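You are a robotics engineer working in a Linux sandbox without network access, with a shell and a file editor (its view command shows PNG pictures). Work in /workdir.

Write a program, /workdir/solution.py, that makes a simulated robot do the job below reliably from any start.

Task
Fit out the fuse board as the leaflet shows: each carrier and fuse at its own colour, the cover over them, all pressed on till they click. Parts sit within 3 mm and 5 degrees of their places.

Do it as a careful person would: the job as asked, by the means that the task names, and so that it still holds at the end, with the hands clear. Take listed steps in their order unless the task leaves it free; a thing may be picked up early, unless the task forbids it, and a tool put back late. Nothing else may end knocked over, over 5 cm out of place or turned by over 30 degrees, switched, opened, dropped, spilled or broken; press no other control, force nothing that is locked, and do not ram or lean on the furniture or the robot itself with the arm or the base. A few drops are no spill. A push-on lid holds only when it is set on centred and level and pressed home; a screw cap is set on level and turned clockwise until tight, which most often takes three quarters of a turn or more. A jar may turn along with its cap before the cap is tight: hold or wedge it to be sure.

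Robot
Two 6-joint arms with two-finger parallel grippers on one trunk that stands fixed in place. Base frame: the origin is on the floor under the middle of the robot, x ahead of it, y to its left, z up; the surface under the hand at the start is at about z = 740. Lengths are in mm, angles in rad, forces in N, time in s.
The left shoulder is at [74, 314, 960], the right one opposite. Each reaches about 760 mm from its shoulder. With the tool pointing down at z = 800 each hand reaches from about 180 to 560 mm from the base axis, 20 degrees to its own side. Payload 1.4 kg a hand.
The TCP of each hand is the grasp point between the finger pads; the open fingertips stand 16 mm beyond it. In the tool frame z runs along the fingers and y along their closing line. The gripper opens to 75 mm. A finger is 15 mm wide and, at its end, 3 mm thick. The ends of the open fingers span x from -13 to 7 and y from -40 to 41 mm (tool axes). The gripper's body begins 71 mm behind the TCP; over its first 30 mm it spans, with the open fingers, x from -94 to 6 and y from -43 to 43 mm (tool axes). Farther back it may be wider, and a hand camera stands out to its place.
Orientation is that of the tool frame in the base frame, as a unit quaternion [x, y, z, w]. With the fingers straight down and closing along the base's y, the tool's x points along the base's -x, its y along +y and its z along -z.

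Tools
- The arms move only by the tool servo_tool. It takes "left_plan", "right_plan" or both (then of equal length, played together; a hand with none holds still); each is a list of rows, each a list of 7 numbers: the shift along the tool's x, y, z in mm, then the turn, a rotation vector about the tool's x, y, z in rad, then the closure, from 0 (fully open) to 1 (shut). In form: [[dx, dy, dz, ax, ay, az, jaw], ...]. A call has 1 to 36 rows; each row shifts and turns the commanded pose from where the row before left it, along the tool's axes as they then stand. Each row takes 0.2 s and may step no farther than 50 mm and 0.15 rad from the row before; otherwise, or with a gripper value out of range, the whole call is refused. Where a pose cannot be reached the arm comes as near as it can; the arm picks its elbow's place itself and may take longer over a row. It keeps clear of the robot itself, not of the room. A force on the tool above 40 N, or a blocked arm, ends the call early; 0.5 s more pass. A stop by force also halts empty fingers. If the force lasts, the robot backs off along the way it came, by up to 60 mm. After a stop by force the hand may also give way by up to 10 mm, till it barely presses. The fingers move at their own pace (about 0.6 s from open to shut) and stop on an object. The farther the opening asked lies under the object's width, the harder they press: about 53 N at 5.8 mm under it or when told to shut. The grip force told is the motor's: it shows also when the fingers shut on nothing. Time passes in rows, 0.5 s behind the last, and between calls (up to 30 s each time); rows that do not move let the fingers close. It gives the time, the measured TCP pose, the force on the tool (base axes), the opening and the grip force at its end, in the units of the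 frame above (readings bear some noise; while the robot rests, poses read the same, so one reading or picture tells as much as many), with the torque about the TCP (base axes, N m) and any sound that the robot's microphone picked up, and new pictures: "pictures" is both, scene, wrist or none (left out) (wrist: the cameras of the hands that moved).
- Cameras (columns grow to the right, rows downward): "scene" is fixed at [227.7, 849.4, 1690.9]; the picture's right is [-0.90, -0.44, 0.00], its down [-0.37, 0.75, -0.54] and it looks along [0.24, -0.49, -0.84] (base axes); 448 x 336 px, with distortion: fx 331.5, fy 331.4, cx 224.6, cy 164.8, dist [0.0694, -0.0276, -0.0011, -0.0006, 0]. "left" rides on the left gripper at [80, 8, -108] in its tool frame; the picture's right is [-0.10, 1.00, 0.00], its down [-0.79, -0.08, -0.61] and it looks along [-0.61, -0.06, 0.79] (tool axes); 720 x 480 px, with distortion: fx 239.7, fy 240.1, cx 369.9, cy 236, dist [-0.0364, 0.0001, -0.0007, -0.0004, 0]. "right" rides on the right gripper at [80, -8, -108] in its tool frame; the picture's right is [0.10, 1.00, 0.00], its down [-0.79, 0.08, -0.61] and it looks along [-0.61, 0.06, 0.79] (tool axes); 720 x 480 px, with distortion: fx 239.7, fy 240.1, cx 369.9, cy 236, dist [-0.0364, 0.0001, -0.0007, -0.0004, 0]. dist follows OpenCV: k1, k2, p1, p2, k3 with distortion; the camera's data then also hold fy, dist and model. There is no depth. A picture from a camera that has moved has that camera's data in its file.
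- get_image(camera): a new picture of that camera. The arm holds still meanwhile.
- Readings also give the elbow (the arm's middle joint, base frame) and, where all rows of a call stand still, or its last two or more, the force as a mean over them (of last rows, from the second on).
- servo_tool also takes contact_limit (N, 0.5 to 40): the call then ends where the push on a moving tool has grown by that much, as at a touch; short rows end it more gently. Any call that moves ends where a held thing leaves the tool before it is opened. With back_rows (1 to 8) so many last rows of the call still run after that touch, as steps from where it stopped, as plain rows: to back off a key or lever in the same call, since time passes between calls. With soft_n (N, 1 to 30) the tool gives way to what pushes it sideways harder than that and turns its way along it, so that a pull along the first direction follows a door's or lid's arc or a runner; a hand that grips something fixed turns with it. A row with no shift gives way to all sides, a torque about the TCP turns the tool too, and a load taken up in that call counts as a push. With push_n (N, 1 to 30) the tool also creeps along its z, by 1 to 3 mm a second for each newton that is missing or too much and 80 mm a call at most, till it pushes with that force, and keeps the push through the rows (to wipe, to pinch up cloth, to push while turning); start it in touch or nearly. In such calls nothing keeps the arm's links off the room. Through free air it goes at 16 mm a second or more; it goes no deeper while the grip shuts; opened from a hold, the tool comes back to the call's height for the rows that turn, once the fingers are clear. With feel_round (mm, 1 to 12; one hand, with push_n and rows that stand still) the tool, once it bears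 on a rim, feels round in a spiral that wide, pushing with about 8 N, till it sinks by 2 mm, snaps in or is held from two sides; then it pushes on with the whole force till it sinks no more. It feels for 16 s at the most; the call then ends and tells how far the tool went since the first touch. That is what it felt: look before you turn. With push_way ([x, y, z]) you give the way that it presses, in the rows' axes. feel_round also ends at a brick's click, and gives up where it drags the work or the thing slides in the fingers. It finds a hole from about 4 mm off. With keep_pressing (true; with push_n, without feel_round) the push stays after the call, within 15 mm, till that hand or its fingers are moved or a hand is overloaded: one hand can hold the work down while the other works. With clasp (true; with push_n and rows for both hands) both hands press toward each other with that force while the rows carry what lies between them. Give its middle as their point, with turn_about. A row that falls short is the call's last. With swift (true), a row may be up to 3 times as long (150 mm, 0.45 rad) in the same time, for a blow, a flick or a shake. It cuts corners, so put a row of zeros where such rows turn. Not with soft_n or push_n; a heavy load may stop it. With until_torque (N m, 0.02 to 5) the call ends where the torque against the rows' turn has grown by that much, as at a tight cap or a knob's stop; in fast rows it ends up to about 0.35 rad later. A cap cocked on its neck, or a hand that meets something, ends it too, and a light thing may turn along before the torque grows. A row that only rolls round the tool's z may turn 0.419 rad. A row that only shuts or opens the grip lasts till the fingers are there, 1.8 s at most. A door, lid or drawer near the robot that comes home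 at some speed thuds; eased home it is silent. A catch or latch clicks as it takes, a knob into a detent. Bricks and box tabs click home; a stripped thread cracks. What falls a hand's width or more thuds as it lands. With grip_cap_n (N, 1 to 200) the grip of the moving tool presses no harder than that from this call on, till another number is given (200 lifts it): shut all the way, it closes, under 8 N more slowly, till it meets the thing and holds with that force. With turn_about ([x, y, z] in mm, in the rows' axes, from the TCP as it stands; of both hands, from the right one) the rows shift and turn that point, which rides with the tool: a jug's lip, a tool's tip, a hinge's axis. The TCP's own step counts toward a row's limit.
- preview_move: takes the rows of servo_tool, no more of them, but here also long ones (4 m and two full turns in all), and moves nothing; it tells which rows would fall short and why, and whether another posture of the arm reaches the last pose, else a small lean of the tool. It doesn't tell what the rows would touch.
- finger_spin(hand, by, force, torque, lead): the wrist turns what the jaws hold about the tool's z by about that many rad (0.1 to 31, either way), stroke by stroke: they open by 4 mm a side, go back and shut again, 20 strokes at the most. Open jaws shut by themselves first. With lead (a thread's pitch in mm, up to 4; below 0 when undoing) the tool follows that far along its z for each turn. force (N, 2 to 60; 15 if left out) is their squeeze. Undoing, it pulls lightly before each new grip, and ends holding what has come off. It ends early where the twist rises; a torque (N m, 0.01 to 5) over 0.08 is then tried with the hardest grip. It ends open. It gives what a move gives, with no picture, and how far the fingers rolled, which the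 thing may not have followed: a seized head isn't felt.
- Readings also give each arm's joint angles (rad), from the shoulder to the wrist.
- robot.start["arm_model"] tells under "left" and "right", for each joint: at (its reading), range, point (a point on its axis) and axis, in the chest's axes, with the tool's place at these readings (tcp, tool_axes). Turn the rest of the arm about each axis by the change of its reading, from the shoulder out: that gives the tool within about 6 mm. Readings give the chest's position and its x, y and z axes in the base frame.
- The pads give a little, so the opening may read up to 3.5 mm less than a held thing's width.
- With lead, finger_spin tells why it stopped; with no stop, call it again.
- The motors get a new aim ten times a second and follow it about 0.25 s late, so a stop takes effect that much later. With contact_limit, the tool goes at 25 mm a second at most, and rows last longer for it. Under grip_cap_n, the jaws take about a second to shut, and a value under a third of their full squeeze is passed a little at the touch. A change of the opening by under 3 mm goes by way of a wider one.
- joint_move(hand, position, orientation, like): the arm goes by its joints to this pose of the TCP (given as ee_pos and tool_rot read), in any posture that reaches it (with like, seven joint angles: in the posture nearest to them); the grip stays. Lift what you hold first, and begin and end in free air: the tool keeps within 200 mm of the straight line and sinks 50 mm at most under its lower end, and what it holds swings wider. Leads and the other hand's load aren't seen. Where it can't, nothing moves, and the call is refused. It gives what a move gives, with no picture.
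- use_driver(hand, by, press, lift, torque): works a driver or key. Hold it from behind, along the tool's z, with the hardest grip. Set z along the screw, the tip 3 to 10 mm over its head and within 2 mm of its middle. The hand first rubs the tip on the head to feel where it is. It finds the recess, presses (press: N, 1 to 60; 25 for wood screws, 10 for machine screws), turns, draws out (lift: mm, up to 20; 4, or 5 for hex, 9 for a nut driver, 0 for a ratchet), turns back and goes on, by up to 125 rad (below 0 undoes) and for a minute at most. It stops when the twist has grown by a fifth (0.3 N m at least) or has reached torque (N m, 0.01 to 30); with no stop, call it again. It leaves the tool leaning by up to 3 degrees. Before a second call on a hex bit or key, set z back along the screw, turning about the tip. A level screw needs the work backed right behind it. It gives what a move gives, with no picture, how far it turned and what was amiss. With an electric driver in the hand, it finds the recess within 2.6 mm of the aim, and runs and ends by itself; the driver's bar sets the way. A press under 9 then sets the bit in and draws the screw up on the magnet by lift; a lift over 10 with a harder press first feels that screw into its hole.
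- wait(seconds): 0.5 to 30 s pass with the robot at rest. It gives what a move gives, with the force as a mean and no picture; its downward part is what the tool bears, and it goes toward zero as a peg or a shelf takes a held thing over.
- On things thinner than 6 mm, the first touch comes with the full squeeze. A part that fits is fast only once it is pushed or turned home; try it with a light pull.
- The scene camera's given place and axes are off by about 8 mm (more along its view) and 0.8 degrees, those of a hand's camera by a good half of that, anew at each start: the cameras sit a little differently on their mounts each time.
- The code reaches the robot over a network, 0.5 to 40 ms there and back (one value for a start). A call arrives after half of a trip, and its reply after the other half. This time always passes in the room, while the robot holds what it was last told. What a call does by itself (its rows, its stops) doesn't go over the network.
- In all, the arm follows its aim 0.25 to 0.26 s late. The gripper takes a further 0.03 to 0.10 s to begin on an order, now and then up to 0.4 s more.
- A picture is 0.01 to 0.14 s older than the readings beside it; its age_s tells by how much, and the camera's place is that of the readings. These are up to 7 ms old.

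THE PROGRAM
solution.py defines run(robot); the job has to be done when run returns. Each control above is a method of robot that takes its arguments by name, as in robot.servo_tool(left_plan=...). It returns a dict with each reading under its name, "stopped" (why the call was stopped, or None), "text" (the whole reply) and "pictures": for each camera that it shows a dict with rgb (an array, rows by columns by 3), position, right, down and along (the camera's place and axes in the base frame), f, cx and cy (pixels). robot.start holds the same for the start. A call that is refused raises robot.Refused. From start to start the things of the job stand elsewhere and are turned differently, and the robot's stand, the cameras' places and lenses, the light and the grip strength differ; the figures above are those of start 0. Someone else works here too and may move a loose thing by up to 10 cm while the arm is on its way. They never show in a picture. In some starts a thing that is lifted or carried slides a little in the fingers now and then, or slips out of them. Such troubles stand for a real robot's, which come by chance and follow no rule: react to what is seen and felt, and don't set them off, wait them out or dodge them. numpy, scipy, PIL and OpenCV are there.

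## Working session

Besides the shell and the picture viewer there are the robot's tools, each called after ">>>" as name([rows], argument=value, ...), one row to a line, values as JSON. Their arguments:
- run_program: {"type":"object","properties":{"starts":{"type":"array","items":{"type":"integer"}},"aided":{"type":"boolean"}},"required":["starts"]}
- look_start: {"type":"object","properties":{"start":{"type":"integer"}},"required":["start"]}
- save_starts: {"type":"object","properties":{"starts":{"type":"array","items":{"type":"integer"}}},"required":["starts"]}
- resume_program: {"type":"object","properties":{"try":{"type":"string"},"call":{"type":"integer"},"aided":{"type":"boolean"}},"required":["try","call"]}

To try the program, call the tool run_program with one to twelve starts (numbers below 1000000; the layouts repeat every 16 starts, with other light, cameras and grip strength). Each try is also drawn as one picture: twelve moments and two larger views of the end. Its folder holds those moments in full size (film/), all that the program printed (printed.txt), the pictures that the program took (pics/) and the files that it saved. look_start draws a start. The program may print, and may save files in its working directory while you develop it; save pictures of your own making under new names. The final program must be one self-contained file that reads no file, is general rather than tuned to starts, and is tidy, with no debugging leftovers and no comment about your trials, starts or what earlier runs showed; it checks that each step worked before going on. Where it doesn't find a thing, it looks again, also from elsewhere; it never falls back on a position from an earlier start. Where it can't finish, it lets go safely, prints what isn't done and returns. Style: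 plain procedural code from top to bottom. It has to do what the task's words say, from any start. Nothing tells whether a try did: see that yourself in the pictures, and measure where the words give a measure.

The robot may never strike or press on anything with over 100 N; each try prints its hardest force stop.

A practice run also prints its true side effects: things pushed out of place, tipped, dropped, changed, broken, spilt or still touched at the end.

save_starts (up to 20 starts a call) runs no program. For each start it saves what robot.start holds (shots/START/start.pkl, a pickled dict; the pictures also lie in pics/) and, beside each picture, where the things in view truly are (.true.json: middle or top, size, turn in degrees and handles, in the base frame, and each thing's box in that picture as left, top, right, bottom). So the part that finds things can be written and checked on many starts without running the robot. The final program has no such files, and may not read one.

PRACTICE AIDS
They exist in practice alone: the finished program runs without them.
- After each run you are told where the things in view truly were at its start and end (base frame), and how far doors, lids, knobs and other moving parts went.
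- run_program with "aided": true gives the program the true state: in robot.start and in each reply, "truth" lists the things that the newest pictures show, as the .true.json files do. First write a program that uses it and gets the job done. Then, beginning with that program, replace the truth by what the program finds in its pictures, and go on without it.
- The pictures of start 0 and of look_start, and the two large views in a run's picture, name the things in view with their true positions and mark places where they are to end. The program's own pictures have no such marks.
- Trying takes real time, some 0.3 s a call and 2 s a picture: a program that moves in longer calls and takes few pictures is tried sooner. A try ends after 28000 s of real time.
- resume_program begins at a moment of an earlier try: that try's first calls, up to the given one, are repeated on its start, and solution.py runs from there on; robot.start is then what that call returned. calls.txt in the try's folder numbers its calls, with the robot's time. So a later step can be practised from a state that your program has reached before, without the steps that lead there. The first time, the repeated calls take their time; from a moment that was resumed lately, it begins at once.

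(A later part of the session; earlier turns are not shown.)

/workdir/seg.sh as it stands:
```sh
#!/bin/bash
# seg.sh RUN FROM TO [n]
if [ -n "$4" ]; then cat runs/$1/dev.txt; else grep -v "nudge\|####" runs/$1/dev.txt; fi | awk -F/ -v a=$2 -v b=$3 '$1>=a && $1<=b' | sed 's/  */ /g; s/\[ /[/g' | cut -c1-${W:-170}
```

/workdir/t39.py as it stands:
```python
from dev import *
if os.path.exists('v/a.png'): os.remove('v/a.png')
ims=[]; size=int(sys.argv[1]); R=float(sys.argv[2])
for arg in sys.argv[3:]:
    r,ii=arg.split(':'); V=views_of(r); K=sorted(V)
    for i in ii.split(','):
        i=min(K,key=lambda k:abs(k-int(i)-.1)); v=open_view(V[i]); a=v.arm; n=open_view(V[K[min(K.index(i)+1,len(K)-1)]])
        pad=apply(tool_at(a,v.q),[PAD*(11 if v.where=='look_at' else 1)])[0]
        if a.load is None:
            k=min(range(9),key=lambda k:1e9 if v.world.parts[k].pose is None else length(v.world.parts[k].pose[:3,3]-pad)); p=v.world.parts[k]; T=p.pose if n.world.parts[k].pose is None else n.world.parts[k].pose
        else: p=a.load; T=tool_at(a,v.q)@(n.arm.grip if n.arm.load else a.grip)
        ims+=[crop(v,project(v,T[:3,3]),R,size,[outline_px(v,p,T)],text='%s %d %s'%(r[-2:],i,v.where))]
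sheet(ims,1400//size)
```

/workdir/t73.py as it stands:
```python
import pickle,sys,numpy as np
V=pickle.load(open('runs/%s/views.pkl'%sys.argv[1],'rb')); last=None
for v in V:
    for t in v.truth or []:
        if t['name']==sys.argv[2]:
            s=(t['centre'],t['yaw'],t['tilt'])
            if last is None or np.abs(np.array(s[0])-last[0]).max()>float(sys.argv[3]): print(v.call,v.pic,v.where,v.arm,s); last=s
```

>>> run_program(starts=[147,157,158,149,145,146], aided=true)

```text
start 147: the program ran to its end; ended at 2394 s after 767 calls; force stops 0; side effects: none; picture: runs/053_start147/film.png
truly, at the start (base frame, mm): slate fuse board middle [651.0, 199.0, 758.0], turned 106.0 degrees; green fuse carrier middle [454.0, 439.0, 769.0], turned -104.0 degrees; green fuse middle [449.0, 14.0, 747.0], turned -170.0 degrees; yellow fuse carrier middle [748.0, 580.0, 761.0], turned 105.0 degrees; yellow fuse middle [425.0, -143.0, 747.0], turned -16.0 degrees; red fuse carrier middle [440.0, 380.0, 769.0], turned -104.0 degrees; red fuse middle [444.0, 100.0, 747.0], turned -78.0 degrees; blue fuse carrier middle [666.0, 383.0, 761.0], turned 70.0 degrees; blue fuse middle [515.0, -103.0, 757.0], turned -90.0 degrees; clear fuse cover middle [685.0, -175.0, 783.0], turned 28.0 degrees; fuse holder middle [515.0, -80.0, 747.0], turned -90.0 degrees; carrier holder middle [462.0, 468.0, 751.0], turned -104.0 degrees
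truly, at the end (base frame, mm): slate fuse board middle [651.0, 199.0, 758.0], turned 106.0 degrees; green fuse carrier middle [665.0, 118.0, 784.0], turned -74.0 degrees; green fuse middle [449.0, 14.0, 747.0], turned -170.0 degrees; yellow fuse carrier middle [744.0, 620.0, 753.0], turned -100.0 degrees; yellow fuse middle [425.0, -143.0, 747.0], turned -16.0 degrees; red fuse carrier middle [634.0, 222.0, 784.0], turned -74.0 degrees; red fuse middle [444.0, 100.0, 747.0], turned -78.0 degrees; blue fuse carrier middle [619.0, 274.0, 784.0], turned 106.0 degrees; blue fuse middle [515.0, -103.0, 757.0], turned -90.0 degrees; clear fuse cover middle [685.0, -175.0, 783.0], turned 28.0 degrees; carrier holder middle [462.0, 468.0, 751.0], turned -104.0 degrees
yellow carrier: it is no longer where it was; looking again
blue carrier: it is no longer where it was; looking again
yellow carrier: a pose is out of reach; looking again
yellow carrier: a pose is out of reach; looking again
yellow carrier: a pose is out of reach; looking again
Giving up: a carrier could not be seated. Not seated: yellow carrier, green fuse, yellow fuse, red fuse, blue fuse, cover

start 157: the program ran to its end; ended at 1582 s after 724 calls; force stops 0; side effects: none; picture: runs/053_start157/film.png
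truly, at the start (base frame, mm): slate fuse board middle [570.0, 157.0, 758.0], turned -169.0 degrees; green fuse carrier middle [477.0, 407.0, 769.0], turned -86.0 degrees; green fuse middle [517.0, -53.0, 757.0], turned -89.0 degrees; yellow fuse carrier middle [619.0, 630.0, 761.0], turned 159.0 degrees; yellow fuse middle [422.0, -109.0, 747.0], turned -123.0 degrees; red fuse carrier middle [481.0, 347.0, 769.0], turned -86.0 degrees; red fuse middle [432.0, 14.0, 747.0], turned -178.0 degrees; blue fuse carrier middle [429.0, 459.0, 768.0], turned 103.0 degrees; blue fuse middle [517.0, -101.0, 757.0], turned -89.0 degrees; clear fuse cover middle [662.0, -169.0, 783.0], turned 66.0 degrees; fuse holder middle [517.0, -78.0, 747.0], turned -89.0 degrees; carrier holder middle [475.0, 437.0, 751.0], turned -86.0 degrees
truly, at the end (base frame, mm): slate fuse board middle [570.0, 157.0, 758.0], turned -169.0 degrees; green fuse carrier middle [652.0, 165.0, 784.0], turned -169.0 degrees; green fuse middle [652.0, 164.0, 804.0], turned 11.0 degrees; yellow fuse carrier middle [599.0, 154.0, 784.0], turned -169.0 degrees; yellow fuse middle [599.0, 154.0, 804.0], turned -169.0 degrees; red fuse carrier middle [546.0, 142.0, 784.0], turned -169.0 degrees; red fuse middle [546.0, 143.0, 804.0], turned -169.0 degrees; blue fuse carrier middle [493.0, 132.0, 784.0], turned 11.0 degrees; blue fuse middle [493.0, 132.0, 804.0], turned 12.0 degrees; clear fuse cover middle [572.0, 148.0, 802.0], turned -169.0 degrees; carrier holder middle [475.0, 437.0, 751.0], turned -86.0 degrees
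yellow carrier: the fingers did not close on it squarely; looking again
yellow carrier: it slipped out of the fingers; looking again

start 158: the program ran to its end; ended at 948 s after 451 calls; force stops 0; side effects: none; picture: runs/053_start158/film.png
truly, at the start (base frame, mm): slate fuse board middle [497.0, 134.0, 758.0], turned 106.0 degrees; green fuse carrier middle [568.0, 426.0, 769.0], turned -85.0 degrees; green fuse middle [427.0, -110.0, 757.0], turned -81.0 degrees; yellow fuse carrier middle [505.0, 625.0, 761.0], turned 64.0 degrees; yellow fuse middle [516.0, -341.0, 747.0], turned 151.0 degrees; red fuse carrier middle [574.0, 366.0, 769.0], turned -85.0 degrees; red fuse middle [420.0, -62.0, 757.0], turned -81.0 degrees; blue fuse carrier middle [343.0, 476.0, 761.0], turned -124.0 degrees; blue fuse middle [305.0, -112.0, 747.0], turned -76.0 degrees; clear fuse cover middle [574.0, -157.0, 783.0], turned -71.0 degrees; fuse holder middle [431.0, -134.0, 747.0], turned -81.0 degrees; carrier holder middle [566.0, 456.0, 751.0], turned -85.0 degrees
truly, at the end (base frame, mm): slate fuse board middle [497.0, 134.0, 758.0], turned 106.0 degrees; green fuse carrier middle [510.0, 53.0, 784.0], turned -74.0 degrees; green fuse middle [511.0, 53.0, 804.0], turned 106.0 degrees; yellow fuse carrier middle [496.0, 105.0, 784.0], turned 106.0 degrees; yellow fuse middle [495.0, 105.0, 804.0], turned -74.0 degrees; red fuse carrier middle [480.0, 157.0, 784.0], turned -74.0 degrees; red fuse middle [480.0, 157.0, 804.0], turned -74.0 degrees; blue fuse carrier middle [465.0, 209.0, 784.0], turned -74.0 degrees; blue fuse middle [466.0, 209.0, 804.0], turned -74.0 degrees; clear fuse cover middle [488.0, 131.0, 802.0],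 turned -74.0 degrees

start 149: the program ran to its end; ended at 1382 s after 659 calls; force stops 0; side effects: none; picture: runs/053_start149/film.png
truly, at the start (base frame, mm): slate fuse board middle [552.0, 182.0, 758.0], turned -42.0 degrees; green fuse carrier middle [513.0, 481.0, 769.0], turned -78.0 degrees; green fuse middle [429.0, -100.0, 747.0], turned 179.0 degrees; yellow fuse carrier middle [442.0, 642.0, 753.0], turned 132.0 degrees; yellow fuse middle [382.0, -246.0, 747.0], turned -47.0 degrees; red fuse carrier middle [571.0, 352.0, 761.0], turned -104.0 degrees; red fuse middle [464.0, 4.0, 747.0], turned 94.0 degrees; blue fuse carrier middle [501.0, 540.0, 769.0], turned -78.0 degrees; blue fuse middle [501.0, -161.0, 757.0], turned -97.0 degrees; clear fuse cover middle [692.0, -147.0, 783.0], turned 145.0 degrees; fuse holder middle [504.0, -137.0, 747.0], turned -97.0 degrees; carrier holder middle [507.0, 510.0, 751.0], turned -78.0 degrees
truly, at the end (base frame, mm): slate fuse board middle [552.0, 182.0, 758.0], turned -42.0 degrees; green fuse carrier middle [498.0, 243.0, 784.0], turned -42.0 degrees; green fuse middle [498.0, 243.0, 804.0], turned -42.0 degrees; yellow fuse carrier middle [539.0, 207.0, 784.0], turned 138.0 degrees; yellow fuse middle [538.0, 207.0, 804.0], turned 138.0 degrees; red fuse carrier middle [578.0, 171.0, 784.0], turned -42.0 degrees; red fuse middle [579.0, 172.0, 804.0], turned 138.0 degrees; blue fuse carrier middle [619.0, 136.0, 784.0], turned 138.0 degrees; blue fuse middle [619.0, 135.0, 804.0], turned 138.0 degrees; clear fuse cover middle [558.0, 189.0, 802.0], turned -42.0 degrees
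blue carrier: the fingers did not close on it squarely; looking again

start 145: the program ran to its end; ended at 1250 s after 674 calls; force stops 0; side effects: none; picture: runs/053_start145/film.png
truly, at the start (base frame, mm): slate fuse board middle [511.0, 257.0, 758.0], turned 26.0 degrees; green fuse carrier middle [481.0, 576.0, 769.0], turned -77.0 degrees; green fuse middle [347.0, 30.0, 747.0], turned -86.0 degrees; yellow fuse carrier middle [634.0, 566.0, 761.0], turned -117.0 degrees; yellow fuse middle [407.0, -112.0, 747.0], turned 95.0 degrees; red fuse carrier middle [562.0, 439.0, 761.0], turned 80.0 degrees; red fuse middle [368.0, 81.0, 747.0], turned 51.0 degrees; blue fuse carrier middle [468.0, 634.0, 769.0], turned -77.0 degrees; blue fuse middle [472.0, 1.0, 757.0], turned -95.0 degrees; clear fuse cover middle [618.0, 14.0, 783.0], turned -79.0 degrees; fuse holder middle [474.0, 25.0, 747.0], turned -95.0 degrees; carrier holder middle [474.0, 605.0, 751.0], turned -77.0 degrees
truly, at the end (base frame, mm): slate fuse board middle [511.0, 257.0, 758.0], turned 26.0 degrees; green fuse carrier middle [433.0, 230.0, 784.0], turned -154.0 degrees; green fuse middle [434.0, 230.0, 804.0], turned -154.0 degrees; yellow fuse carrier middle [482.0, 254.0, 784.0], turned -154.0 degrees; yellow fuse middle [482.0, 254.0, 804.0], turned 26.0 degrees; red fuse carrier middle [530.0, 278.0, 784.0], turned 26.0 degrees; red fuse middle [530.0, 278.0, 804.0], turned 26.0 degrees; blue fuse carrier middle [579.0, 302.0, 784.0], turned -154.0 degrees; blue fuse middle [579.0, 301.0, 804.0], turned -154.0 degrees; clear fuse cover middle [506.0, 266.0, 802.0], turned -154.0 degrees
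yellow carrier: it did not click home; looking again

start 146: the program ran to its end; ended at 1087 s after 553 calls; force stops 0; side effects: none; picture: runs/053_start146/film.png
truly, at the start (base frame, mm): slate fuse board middle [560.0, 151.0, 758.0], turned -89.0 degrees; green fuse carrier middle [594.0, 446.0, 769.0], turned -95.0 degrees; green fuse middle [515.0, -105.0, 757.0], turned -90.0 degrees; yellow fuse carrier middle [465.0, 458.0, 761.0], turned 127.0 degrees; yellow fuse middle [427.0, -253.0, 747.0], turned -93.0 degrees; red fuse carrier middle [554.0, 376.0, 769.0], turned -140.0 degrees; red fuse middle [428.0, 87.0, 747.0], turned 42.0 degrees; blue fuse carrier middle [599.0, 506.0, 769.0], turned -95.0 degrees; blue fuse middle [421.0, -191.0, 747.0], turned -81.0 degrees; clear fuse cover middle [643.0, -210.0, 783.0], turned -101.0 degrees; fuse holder middle [515.0, -130.0, 747.0], turned -90.0 degrees; carrier holder middle [596.0, 476.0, 751.0], turned -95.0 degrees
truly, at the end (base frame, mm): slate fuse board middle [560.0, 151.0, 758.0], turned -89.0 degrees; green fuse carrier middle [567.0, 233.0, 784.0], turned -89.0 degrees; green fuse middle [566.0, 233.0, 804.0], turned 91.0 degrees; yellow fuse carrier middle [568.0, 179.0, 784.0], turned 91.0 degrees; yellow fuse middle [567.0, 179.0, 804.0], turned 91.0 degrees; red fuse carrier middle [569.0, 125.0, 784.0], turned -89.0 degrees; red fuse middle [568.0, 125.0, 804.0], turned 91.0 degrees; blue fuse carrier middle [570.0, 71.0, 784.0], turned -89.0 degrees; blue fuse middle [570.0, 71.0, 804.0], turned 91.0 degrees; clear fuse cover middle [569.0, 152.0, 802.0], turned -89.0 degrees
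```

```bash
cd /workdir && python3 brief.py '053*'
```

```text
--- 053_start145
39/18 bca L18: S3.5 L-8.9 *
68/29 rca L18: L-8.1 *
99/40 yca L-18: RG L11.8(-3.5,-5.5,16) q L12.(-2.6,-5.9,16) q L12.1(-3.5,-5.5,16) q RG L11.7(-3.9,-6.4,16) q RG L11.5(-3.9,-6.4,15) q L10.9(-4.8,-5.9,14) q RG L10.7(-2.6,-5.9,14) q L10.9(-2.6,-5.9,14) q !!307/103 it did not click home lg 9/21 16/20 67/15 90/13
344/115 yca L-42 w68 relay T90: g0.41 g0.04 lg 2/21 0/21 0/21 0/21
375/125 yca L6: L-9.3 *
408/137 gca L12: L-9.3 *
443/149 bfu L18: L0.5(-0.2,-0.6,6) L0.8(-0.2,-0.6,7) *
479/163 rfu L12: L0.3(-1,-0.7,6) *
507/173 yfu L24: L0.5(0.8,0.1,5) p P S0. L0.1(2.6,-0.8,6) p P S-0.5 L0.5(-0.5,-0.4,6) *
583/200 gfu L6: L-0.(0,-0,6) *
613/210 cover L42 relay:
639/218 cover L12: L-15.6 * end real 1703 cpu 85
--- 053_start146
38/17 bca L24: S2. L-8. *
77/30 rca L18: L-7.3 *
112/44 yca L18: L-7.1 *
156/59 gca L24: S3. L-7.9 *
199/76 bfu R6 relay:
221/83 bfu L18: g0.53 L1.1(2.1,0.8,6) L-0.1(0.1,-0.2,6) *
269/101 rfu L18: L1.(1,0.8,6) L0.8(0,0.8,7) L-0.2(-1,0.8,7) *
333/125 yfu R6 relay:
357/133 yfu L18: L1.2(1,-0.2,6) L0.1(-1,-0.1,6) *
398/149 gfu R12 relay:
428/159 gfu L18: L1.(0.9,0.8,6) L0.1(-1.1,0.9,6) *
466/173 cover R30 relay:
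489/181 cover L18: L0.1(-1.9,-2.5,18) L-16.9 * end real 1387 cpu 72
--- 053_start147
40/19 gca L48: L-4.2 *
77/31 yca L4 w24 PINCH: g0.13 <the held thing left the tool> lg - - - - !!114/38 it lost lg - - - -
139/47 yca L-53 w0 DRAG T90:
152/51 yca L-54 w0 DRAG T90:
167/56 yca L-54 w0 DRAG T90:
181/60 yca L-54 w0 DRAG T90:
196/65 yca L-54 w0 DRAG T90:
210/69 yca L-54 w0 DRAG T90:
224/73 yca L-53 w0 DRAG T90:
240/79 yca L-53 w0 DRAG T90:
253/83 rca L36: L-8.1 p <t hand): the arm was blocked> P lg 1/44 0/44 0/44 0/44
283/92 bca L36: !!285/93 it lost lg - - - -
310/102 bca L6 w32 PINCH T90: g0.18 lg 25/26 90/13 90/13 90/13
338/108 bca L-42 w68 relay T91: g0.53 g0.41 lg 1/21 0/21 0/21 0/21
370/116 bca L30: L-8. p <t hand): the arm was blocked> P lg 0/44 0/44 0/44 0/44
417/131 yca L-53 w0 DRAG T90:
433/138 yca L-53 w0 DRAG T90:
448/143 yca L-53 w0 DRAG T90:
462/147 yca L-53 w0 DRAG T90:
477/152 yca L-53 w0 DRAG T90:
491/156 yca L-53 w0 DRAG T90:
505/160 yca L53 w0 DRAG T90: !!512/164 a pose is out of reach lg 90/13 90/13 90/13 90/13
539/174 yca L-54 w0 DRAG T90:
552/178 yca L54 w0 DRAG T90: !!558/181 a pose is out of reach lg 90/13 90/13 90/13 90/13
585/191 yca L53 w0 DRAG T90: !!589/193 a pose is out of reach lg 90/13 90/13 90/13 90/13
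616/203 yca L-53 w0 DRAG T90:
630/208 yca L54 w0 DRAG T90:
644/212 yca L-53 w0 DRAG T90:
661/219 yca L-53 w0 DRAG T90:
676/224 yca L-53 w0 DRAG T90:
692/230 yca L54 w0 DRAG T90:
707/235 yca L-54 w0 DRAG T90:
722/240 yca L-53 w0 DRAG T90:
736/244 yca L-53 w0 DRAG T90:
752/250 yca L-53 w0 DRAG T90: lg - - - - end real 2566 cpu 500
--- 053_start149
40/19 bca L36 w68: !!56/23 the fingers did not clos lg 0/29 0/29 0/29 0/29
80/32 bca L36 w68: g0.02 RG L-0.2(0,-4.7,14) q L-0.(-1.3,-3.3,14) q L-0.2(-0.7,-5.4,14) q L-8.4 *
176/67 rca L18 relay: lg 1/21 0/21 0/21 0/21
200/73 rca L-24: L-8.4 *
240/88 yca L-84 w68 relay TUMB T83: lg 97/14 90/13 90/13 90/13
262/95 yca L54 w68 relay T90: g0.32 lg 1/21 0/21 0/21 0/21
294/103 yca L18: L-7.5 *
328/114 gca L18: L-8.2 *
363/127 bfu R18 relay:
385/134 bfu L6: L0.4(1.8,-0.3,6) *
417/145 rfu L12: L0.1(1.1,0.2,6) *
448/157 yfu R6 relay:
473/165 yfu L18: L1.1(1.1,0.1,6) L0.1(-0.3,0.1,6) *
516/181 gfu L24: RG L0.4(1.1,-0.1,6) L0.7(1.1,-0.1,6) *
573/198 cover R48 relay:
602/207 cover L18: RG <snap> end real 1618 cpu 137
--- 053_start157
39/18 gca L42 w68: g0.02 g0.41 L-3.7(-0.7,0.8,11) *
77/32 yca L-36: !!86/34 the fingers did not clos lg 51/14 90/13 90/13 90/13
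111/43 yca L-5 w32 PINCH T90: g0.18 <the held thing left the tool> !!128/48 it slipped out of the fi lg - - - -
153/58 yca L-3 PINCH T90: g0.46 lg 41/16 51/14 50/14 50/14
182/65 yca L54 w68 relay T50: lg 0/21 0/21 0/21 0/21
207/73 yca L-36: RG L-6.6 *
252/87 rca L24: RG L-6.8 *
295/100 bca L0 relay TUMB T18: lg 5/22 13/20 25/19 90/13
319/106 bca L-84 w68 relay T90: lg 90/13 90/13 90/13 90/13
341/113 bca L-42 w68 relay T90: lg 1/24 0/21 0/21 0/21
369/121 bca L12: L-7.7 *
397/131 gfu R18 relay: RG g0.52
444/140 gfu L6: L0.7(-0.7,0.8,6) L0.7(-0.7,0.8,6) *
490/159 yfu L24: L1.2(0.2,1.7,6) L0.3(-0.8,1.9,7) *
542/178 rfu L18: L1.3(0.6,0.6,6) RG L-0.4(-0.5,-0.2,6) *
599/197 bfu R12 relay:
623/206 bfu L18: L0.8(0.3,0.6,6) *
662/223 cover R36 relay:
689/232 cover L24: L-16.9 * end real 1789 cpu 166
--- 053_start158
39/18 gca L18: L-8.4 *
72/29 yca L18: L-6.2 *
101/39 rca L18: L-8. *
139/52 bca L12: L-8.4 *
176/65 gfu R12 relay:
202/73 gfu L12: L0.3(0.9,0.2,6) *
242/87 yfu R18 relay:
266/94 yfu L12: L1.1(1.5,-0.9,6) L-0.2(-0.4,-0.3,6) *
310/109 rfu L18: L-0.2(0.5,-0.5,6) *
349/123 bfu L6: L0.3(1.3,-0.6,6) *
381/135 cover R24 relay:
411/143 cover L12: L-16.1 * end real 1233 cpu 74
```

```bash
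cd /workdir && python3 t73.py 053_start147 'yellow fuse carrier' 1.5 | head -20; W=200 ./seg.sh 053_start147 77 152 | head -34; python3 t39.py 280 80 053_start147:35,36,48,49,50
```

```text
4 1 look_around left ([748.0, 580.0, 761.0], 105.0, 0)
93 36 pick_up left ([751.0, 581.0, 764.0], 104.0, 10)
112 37 look_at left ([745.0, 620.0, 753.0], -126.0, 90)
77/31 == yellow carrier [762.6 571.2 21. ] tilt 0 score [0.84] left lean 4 width 24 x -28 cost 11.4 PINCH [-28.0, 9.0, 1.25, -1.5, 0.86, 10.06, -71.19] Q [0.45, 1.49, 0.86, -0.4, 0.05, -1.46]
81/33 track 0.73 [-1.5 4. -0.9 0. -0. 0.7]
81/33 track 0.71 [0.3 0.2 -0.1 0. -0. 0.2]
83/34 track 0.86 [1.9 -2.1 -0.3 0. 0. 0. ]
86/35 track 0.88 [-0.1 1.5 0.5 0. 0. -0.1]
91/35 at grasp [-0.9 0.1 -1.7 0.2 0.2 -0.1] pad [733.4 568.1 29.6] F [3.2, 2.0, -1.8] gap 42.1 
92/35 shut pad [734.7 568.5 33.9] F [2.6, 1.2, -1.4] gap 24.7 
93/36 grip share 0.13 change [-0.1 -1.7 0.1 0. 0. -0. ]
94/36 >> servo_tool stopped in row 10 (left hand): the held thing left the tool; the commanded pose is now the measured one 
95/36 aside 3.1 [0. 0.] [545. 330. 21.]
98/36 down [-3.4 -0.4 -9.1] [0.3 0.6 -0.3]
104/36 straight [-3.1 1. -7.1] [0.6 1. -0.2]
109/36 letgo - - - -
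114/38 !! yellow carrier it is no longer where it was [None, None]
118/38 letgo - - - -
139/47 == yellow carrier [759.9 615.8 13. ] tilt 90 score [0.67] left lean -53 width 0 x 30 cost 7.8 DRAG [0.8, 1.2, 1.52, 0.57, 15.22] Q [0.36, 1.6, 0.57, -0.17, -0.1, 1.5]
141/48 track 0.42 [4.6 -0. 2.3 -0. 1.4 0. ]
141/48 track 0.37 [-0.6 0. -0. -0. 0.2 0. ]
143/49 track 0.54 [-3.9 0.9 -0. 0. 0.3 0. ]
152/51 == yellow carrier [759.3 614.5 13. ] tilt 90 score [0.72] left lean -54 width 0 x 30 cost 7.6 DRAG [0.8, 1.2, 1.52, 0.6, 15.31] Q [0.36, 1.59, 0.6, -0.18, -0.1, 1.5]
```

View /workdir/v/a.png

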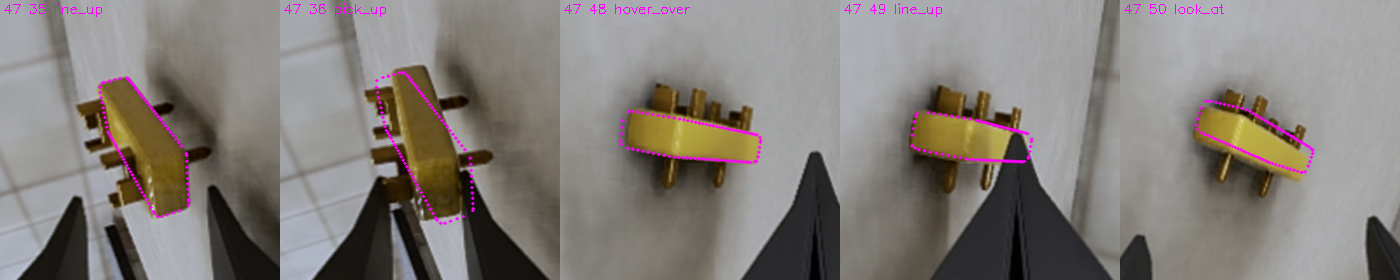

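```bash
cd /workdir && W=170 ./seg.sh 053_start145 99 122 | head -14; ./seg.sh 053_start157 77 90; ./seg.sh 053_start149 40 57;  ./seg.sh 053_start149 88 100 | grep -v track; python3 t39.py 230 70 053_start145:42,43,44,46 053_start157:33,34
```

```text
99/40 == yellow carrier [628.2 569. 21. ] tilt 0 score [0.88] left lean -18 width 26 x 0 cost 6.0 [-0.4 0. -0.2] seat roll 0 Q [0.55, 1.23, 0.87, 0.58, 0.15, -1.8]
101/41 track 0.84 [-0.9 1.2 0. 0. 0. -0.4]
101/41 track 0.81 [0.1 0.1 0. 0. 0. -0.2]
103/42 track 0.83 [0.7 -0.5 0. -0. 0. -0. ]
108/42 at grasp [0.6 1.2 0.8 -0.1 -0.2 -0.2] pad [627. 566. 23.] F [1.7, 0.3, -0.7] gap 43.7 
109/42 shut pad [631.1 567.5 30.3] F [-0.4, 0.1, -0.6] gap 25.2 
111/44 grip share 0.65 change [-3.2 0. 0.1 0. 0. 0. ]
115/46 off seat [1. -1. 37.8 -0.5 -0.6 -0.1] true [-0.8 -2.3 28.3] yaw 1 tilt 14 board 248 0.93 [0.6 -1.3 2.2]
117/47 off seat [-0.3 -3. 25.6 -0.8 -0.3 -0. ] true [-1.7 -4.1 16.3] yaw 1 tilt 14 board 255 0.96 [0.3 -1.3 1.4]
77/32 == yellow carrier [619.5 620.2 21. ] tilt 0 score [0.78] left lean -36 width 26 x 10 cost 10.3 [-0.4 -0. 0.2] seat roll 0 Q [0.35, 1.23, 1.02, 0.34, -0.39, 2.01]
79/33 track 0.58 [1.3 -0.9 0. -0. 0. 2.4]
79/33 track 0.57 [0.3 -0.1 0. -0. 0. 0.3]
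81/34 track 0.72 [-1.1 -1.6 -0. 0. 0. -0.3]
85/34 at grasp [-0.5 -0.3 0.1 0.7 -0.1 0.3] pad [619.7 609.7 24.1] F [-0.8, -0.6, -0.6] gap 44.0 
86/34 shut pad [622.2 612.2 27.9] F [-0.8, -0.1, -0.6] gap 0.1 
86/34 !! yellow carrier the fingers did not close on it squarely [None, None]
90/34 letgo 51/14 90/13 90/13 90/13
40/19 == blue carrier [509.8 542.8 29. ] tilt 0 score [0.75] left lean 36 width 68 x 0 cost 10.9 seat roll 0 Q [0.36, 1.06, 1.07, 0.95, -0.63, -1.36]
42/20 track 0.64 [0.1 2.8 0. 0. -0. 1.2]
42/20 track 0.64 [-0.1 0. 0. 0. 0. -0. ]
45/22 track 0.44 [5.5 7.4 0.6 0. 0. 0.1]
50/23 track 0.32 [-1. -0.2 0.1 0. 0. -0.3]
55/23 at grasp [-8.1 -1.3 -11.4 -0.9 -3.2 1.2] pad [514. 554.5 46.4] F [0.6, 0.8, 4.9] gap 75.4 
56/23 shut pad [512.1 553.8 46.5] F [-4.0, -0.3, 3.7] gap 62.3 
56/23 !! blue carrier the fingers did not close on it squarely [None, None]
92/36 at grasp [0.4 1.1 -0.3 -0.2 -0.4 0.3] pad [508.7 552. 32.8] F [-3.3, -2.5, -0.3] gap 74.6 
93/36 shut pad [509. 552.3 32.9] F [-3.7, -1.9, 1.5] gap 67.1 
95/38 grip share 0.02 change [-0.1 -0.3 -0. 0. -0. 0. ]
97/39 grip share 0.58 change [-0. -3.3 -0. 0. -0. 0.1]
99/40 off seat [-0. -1.5 35.1 -0.4 0.3 0.3] true [-1.4 -6.1 35.3] yaw 1 tilt 0 board 153 0.87 [-0.4 -0.8 -0.5]
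```

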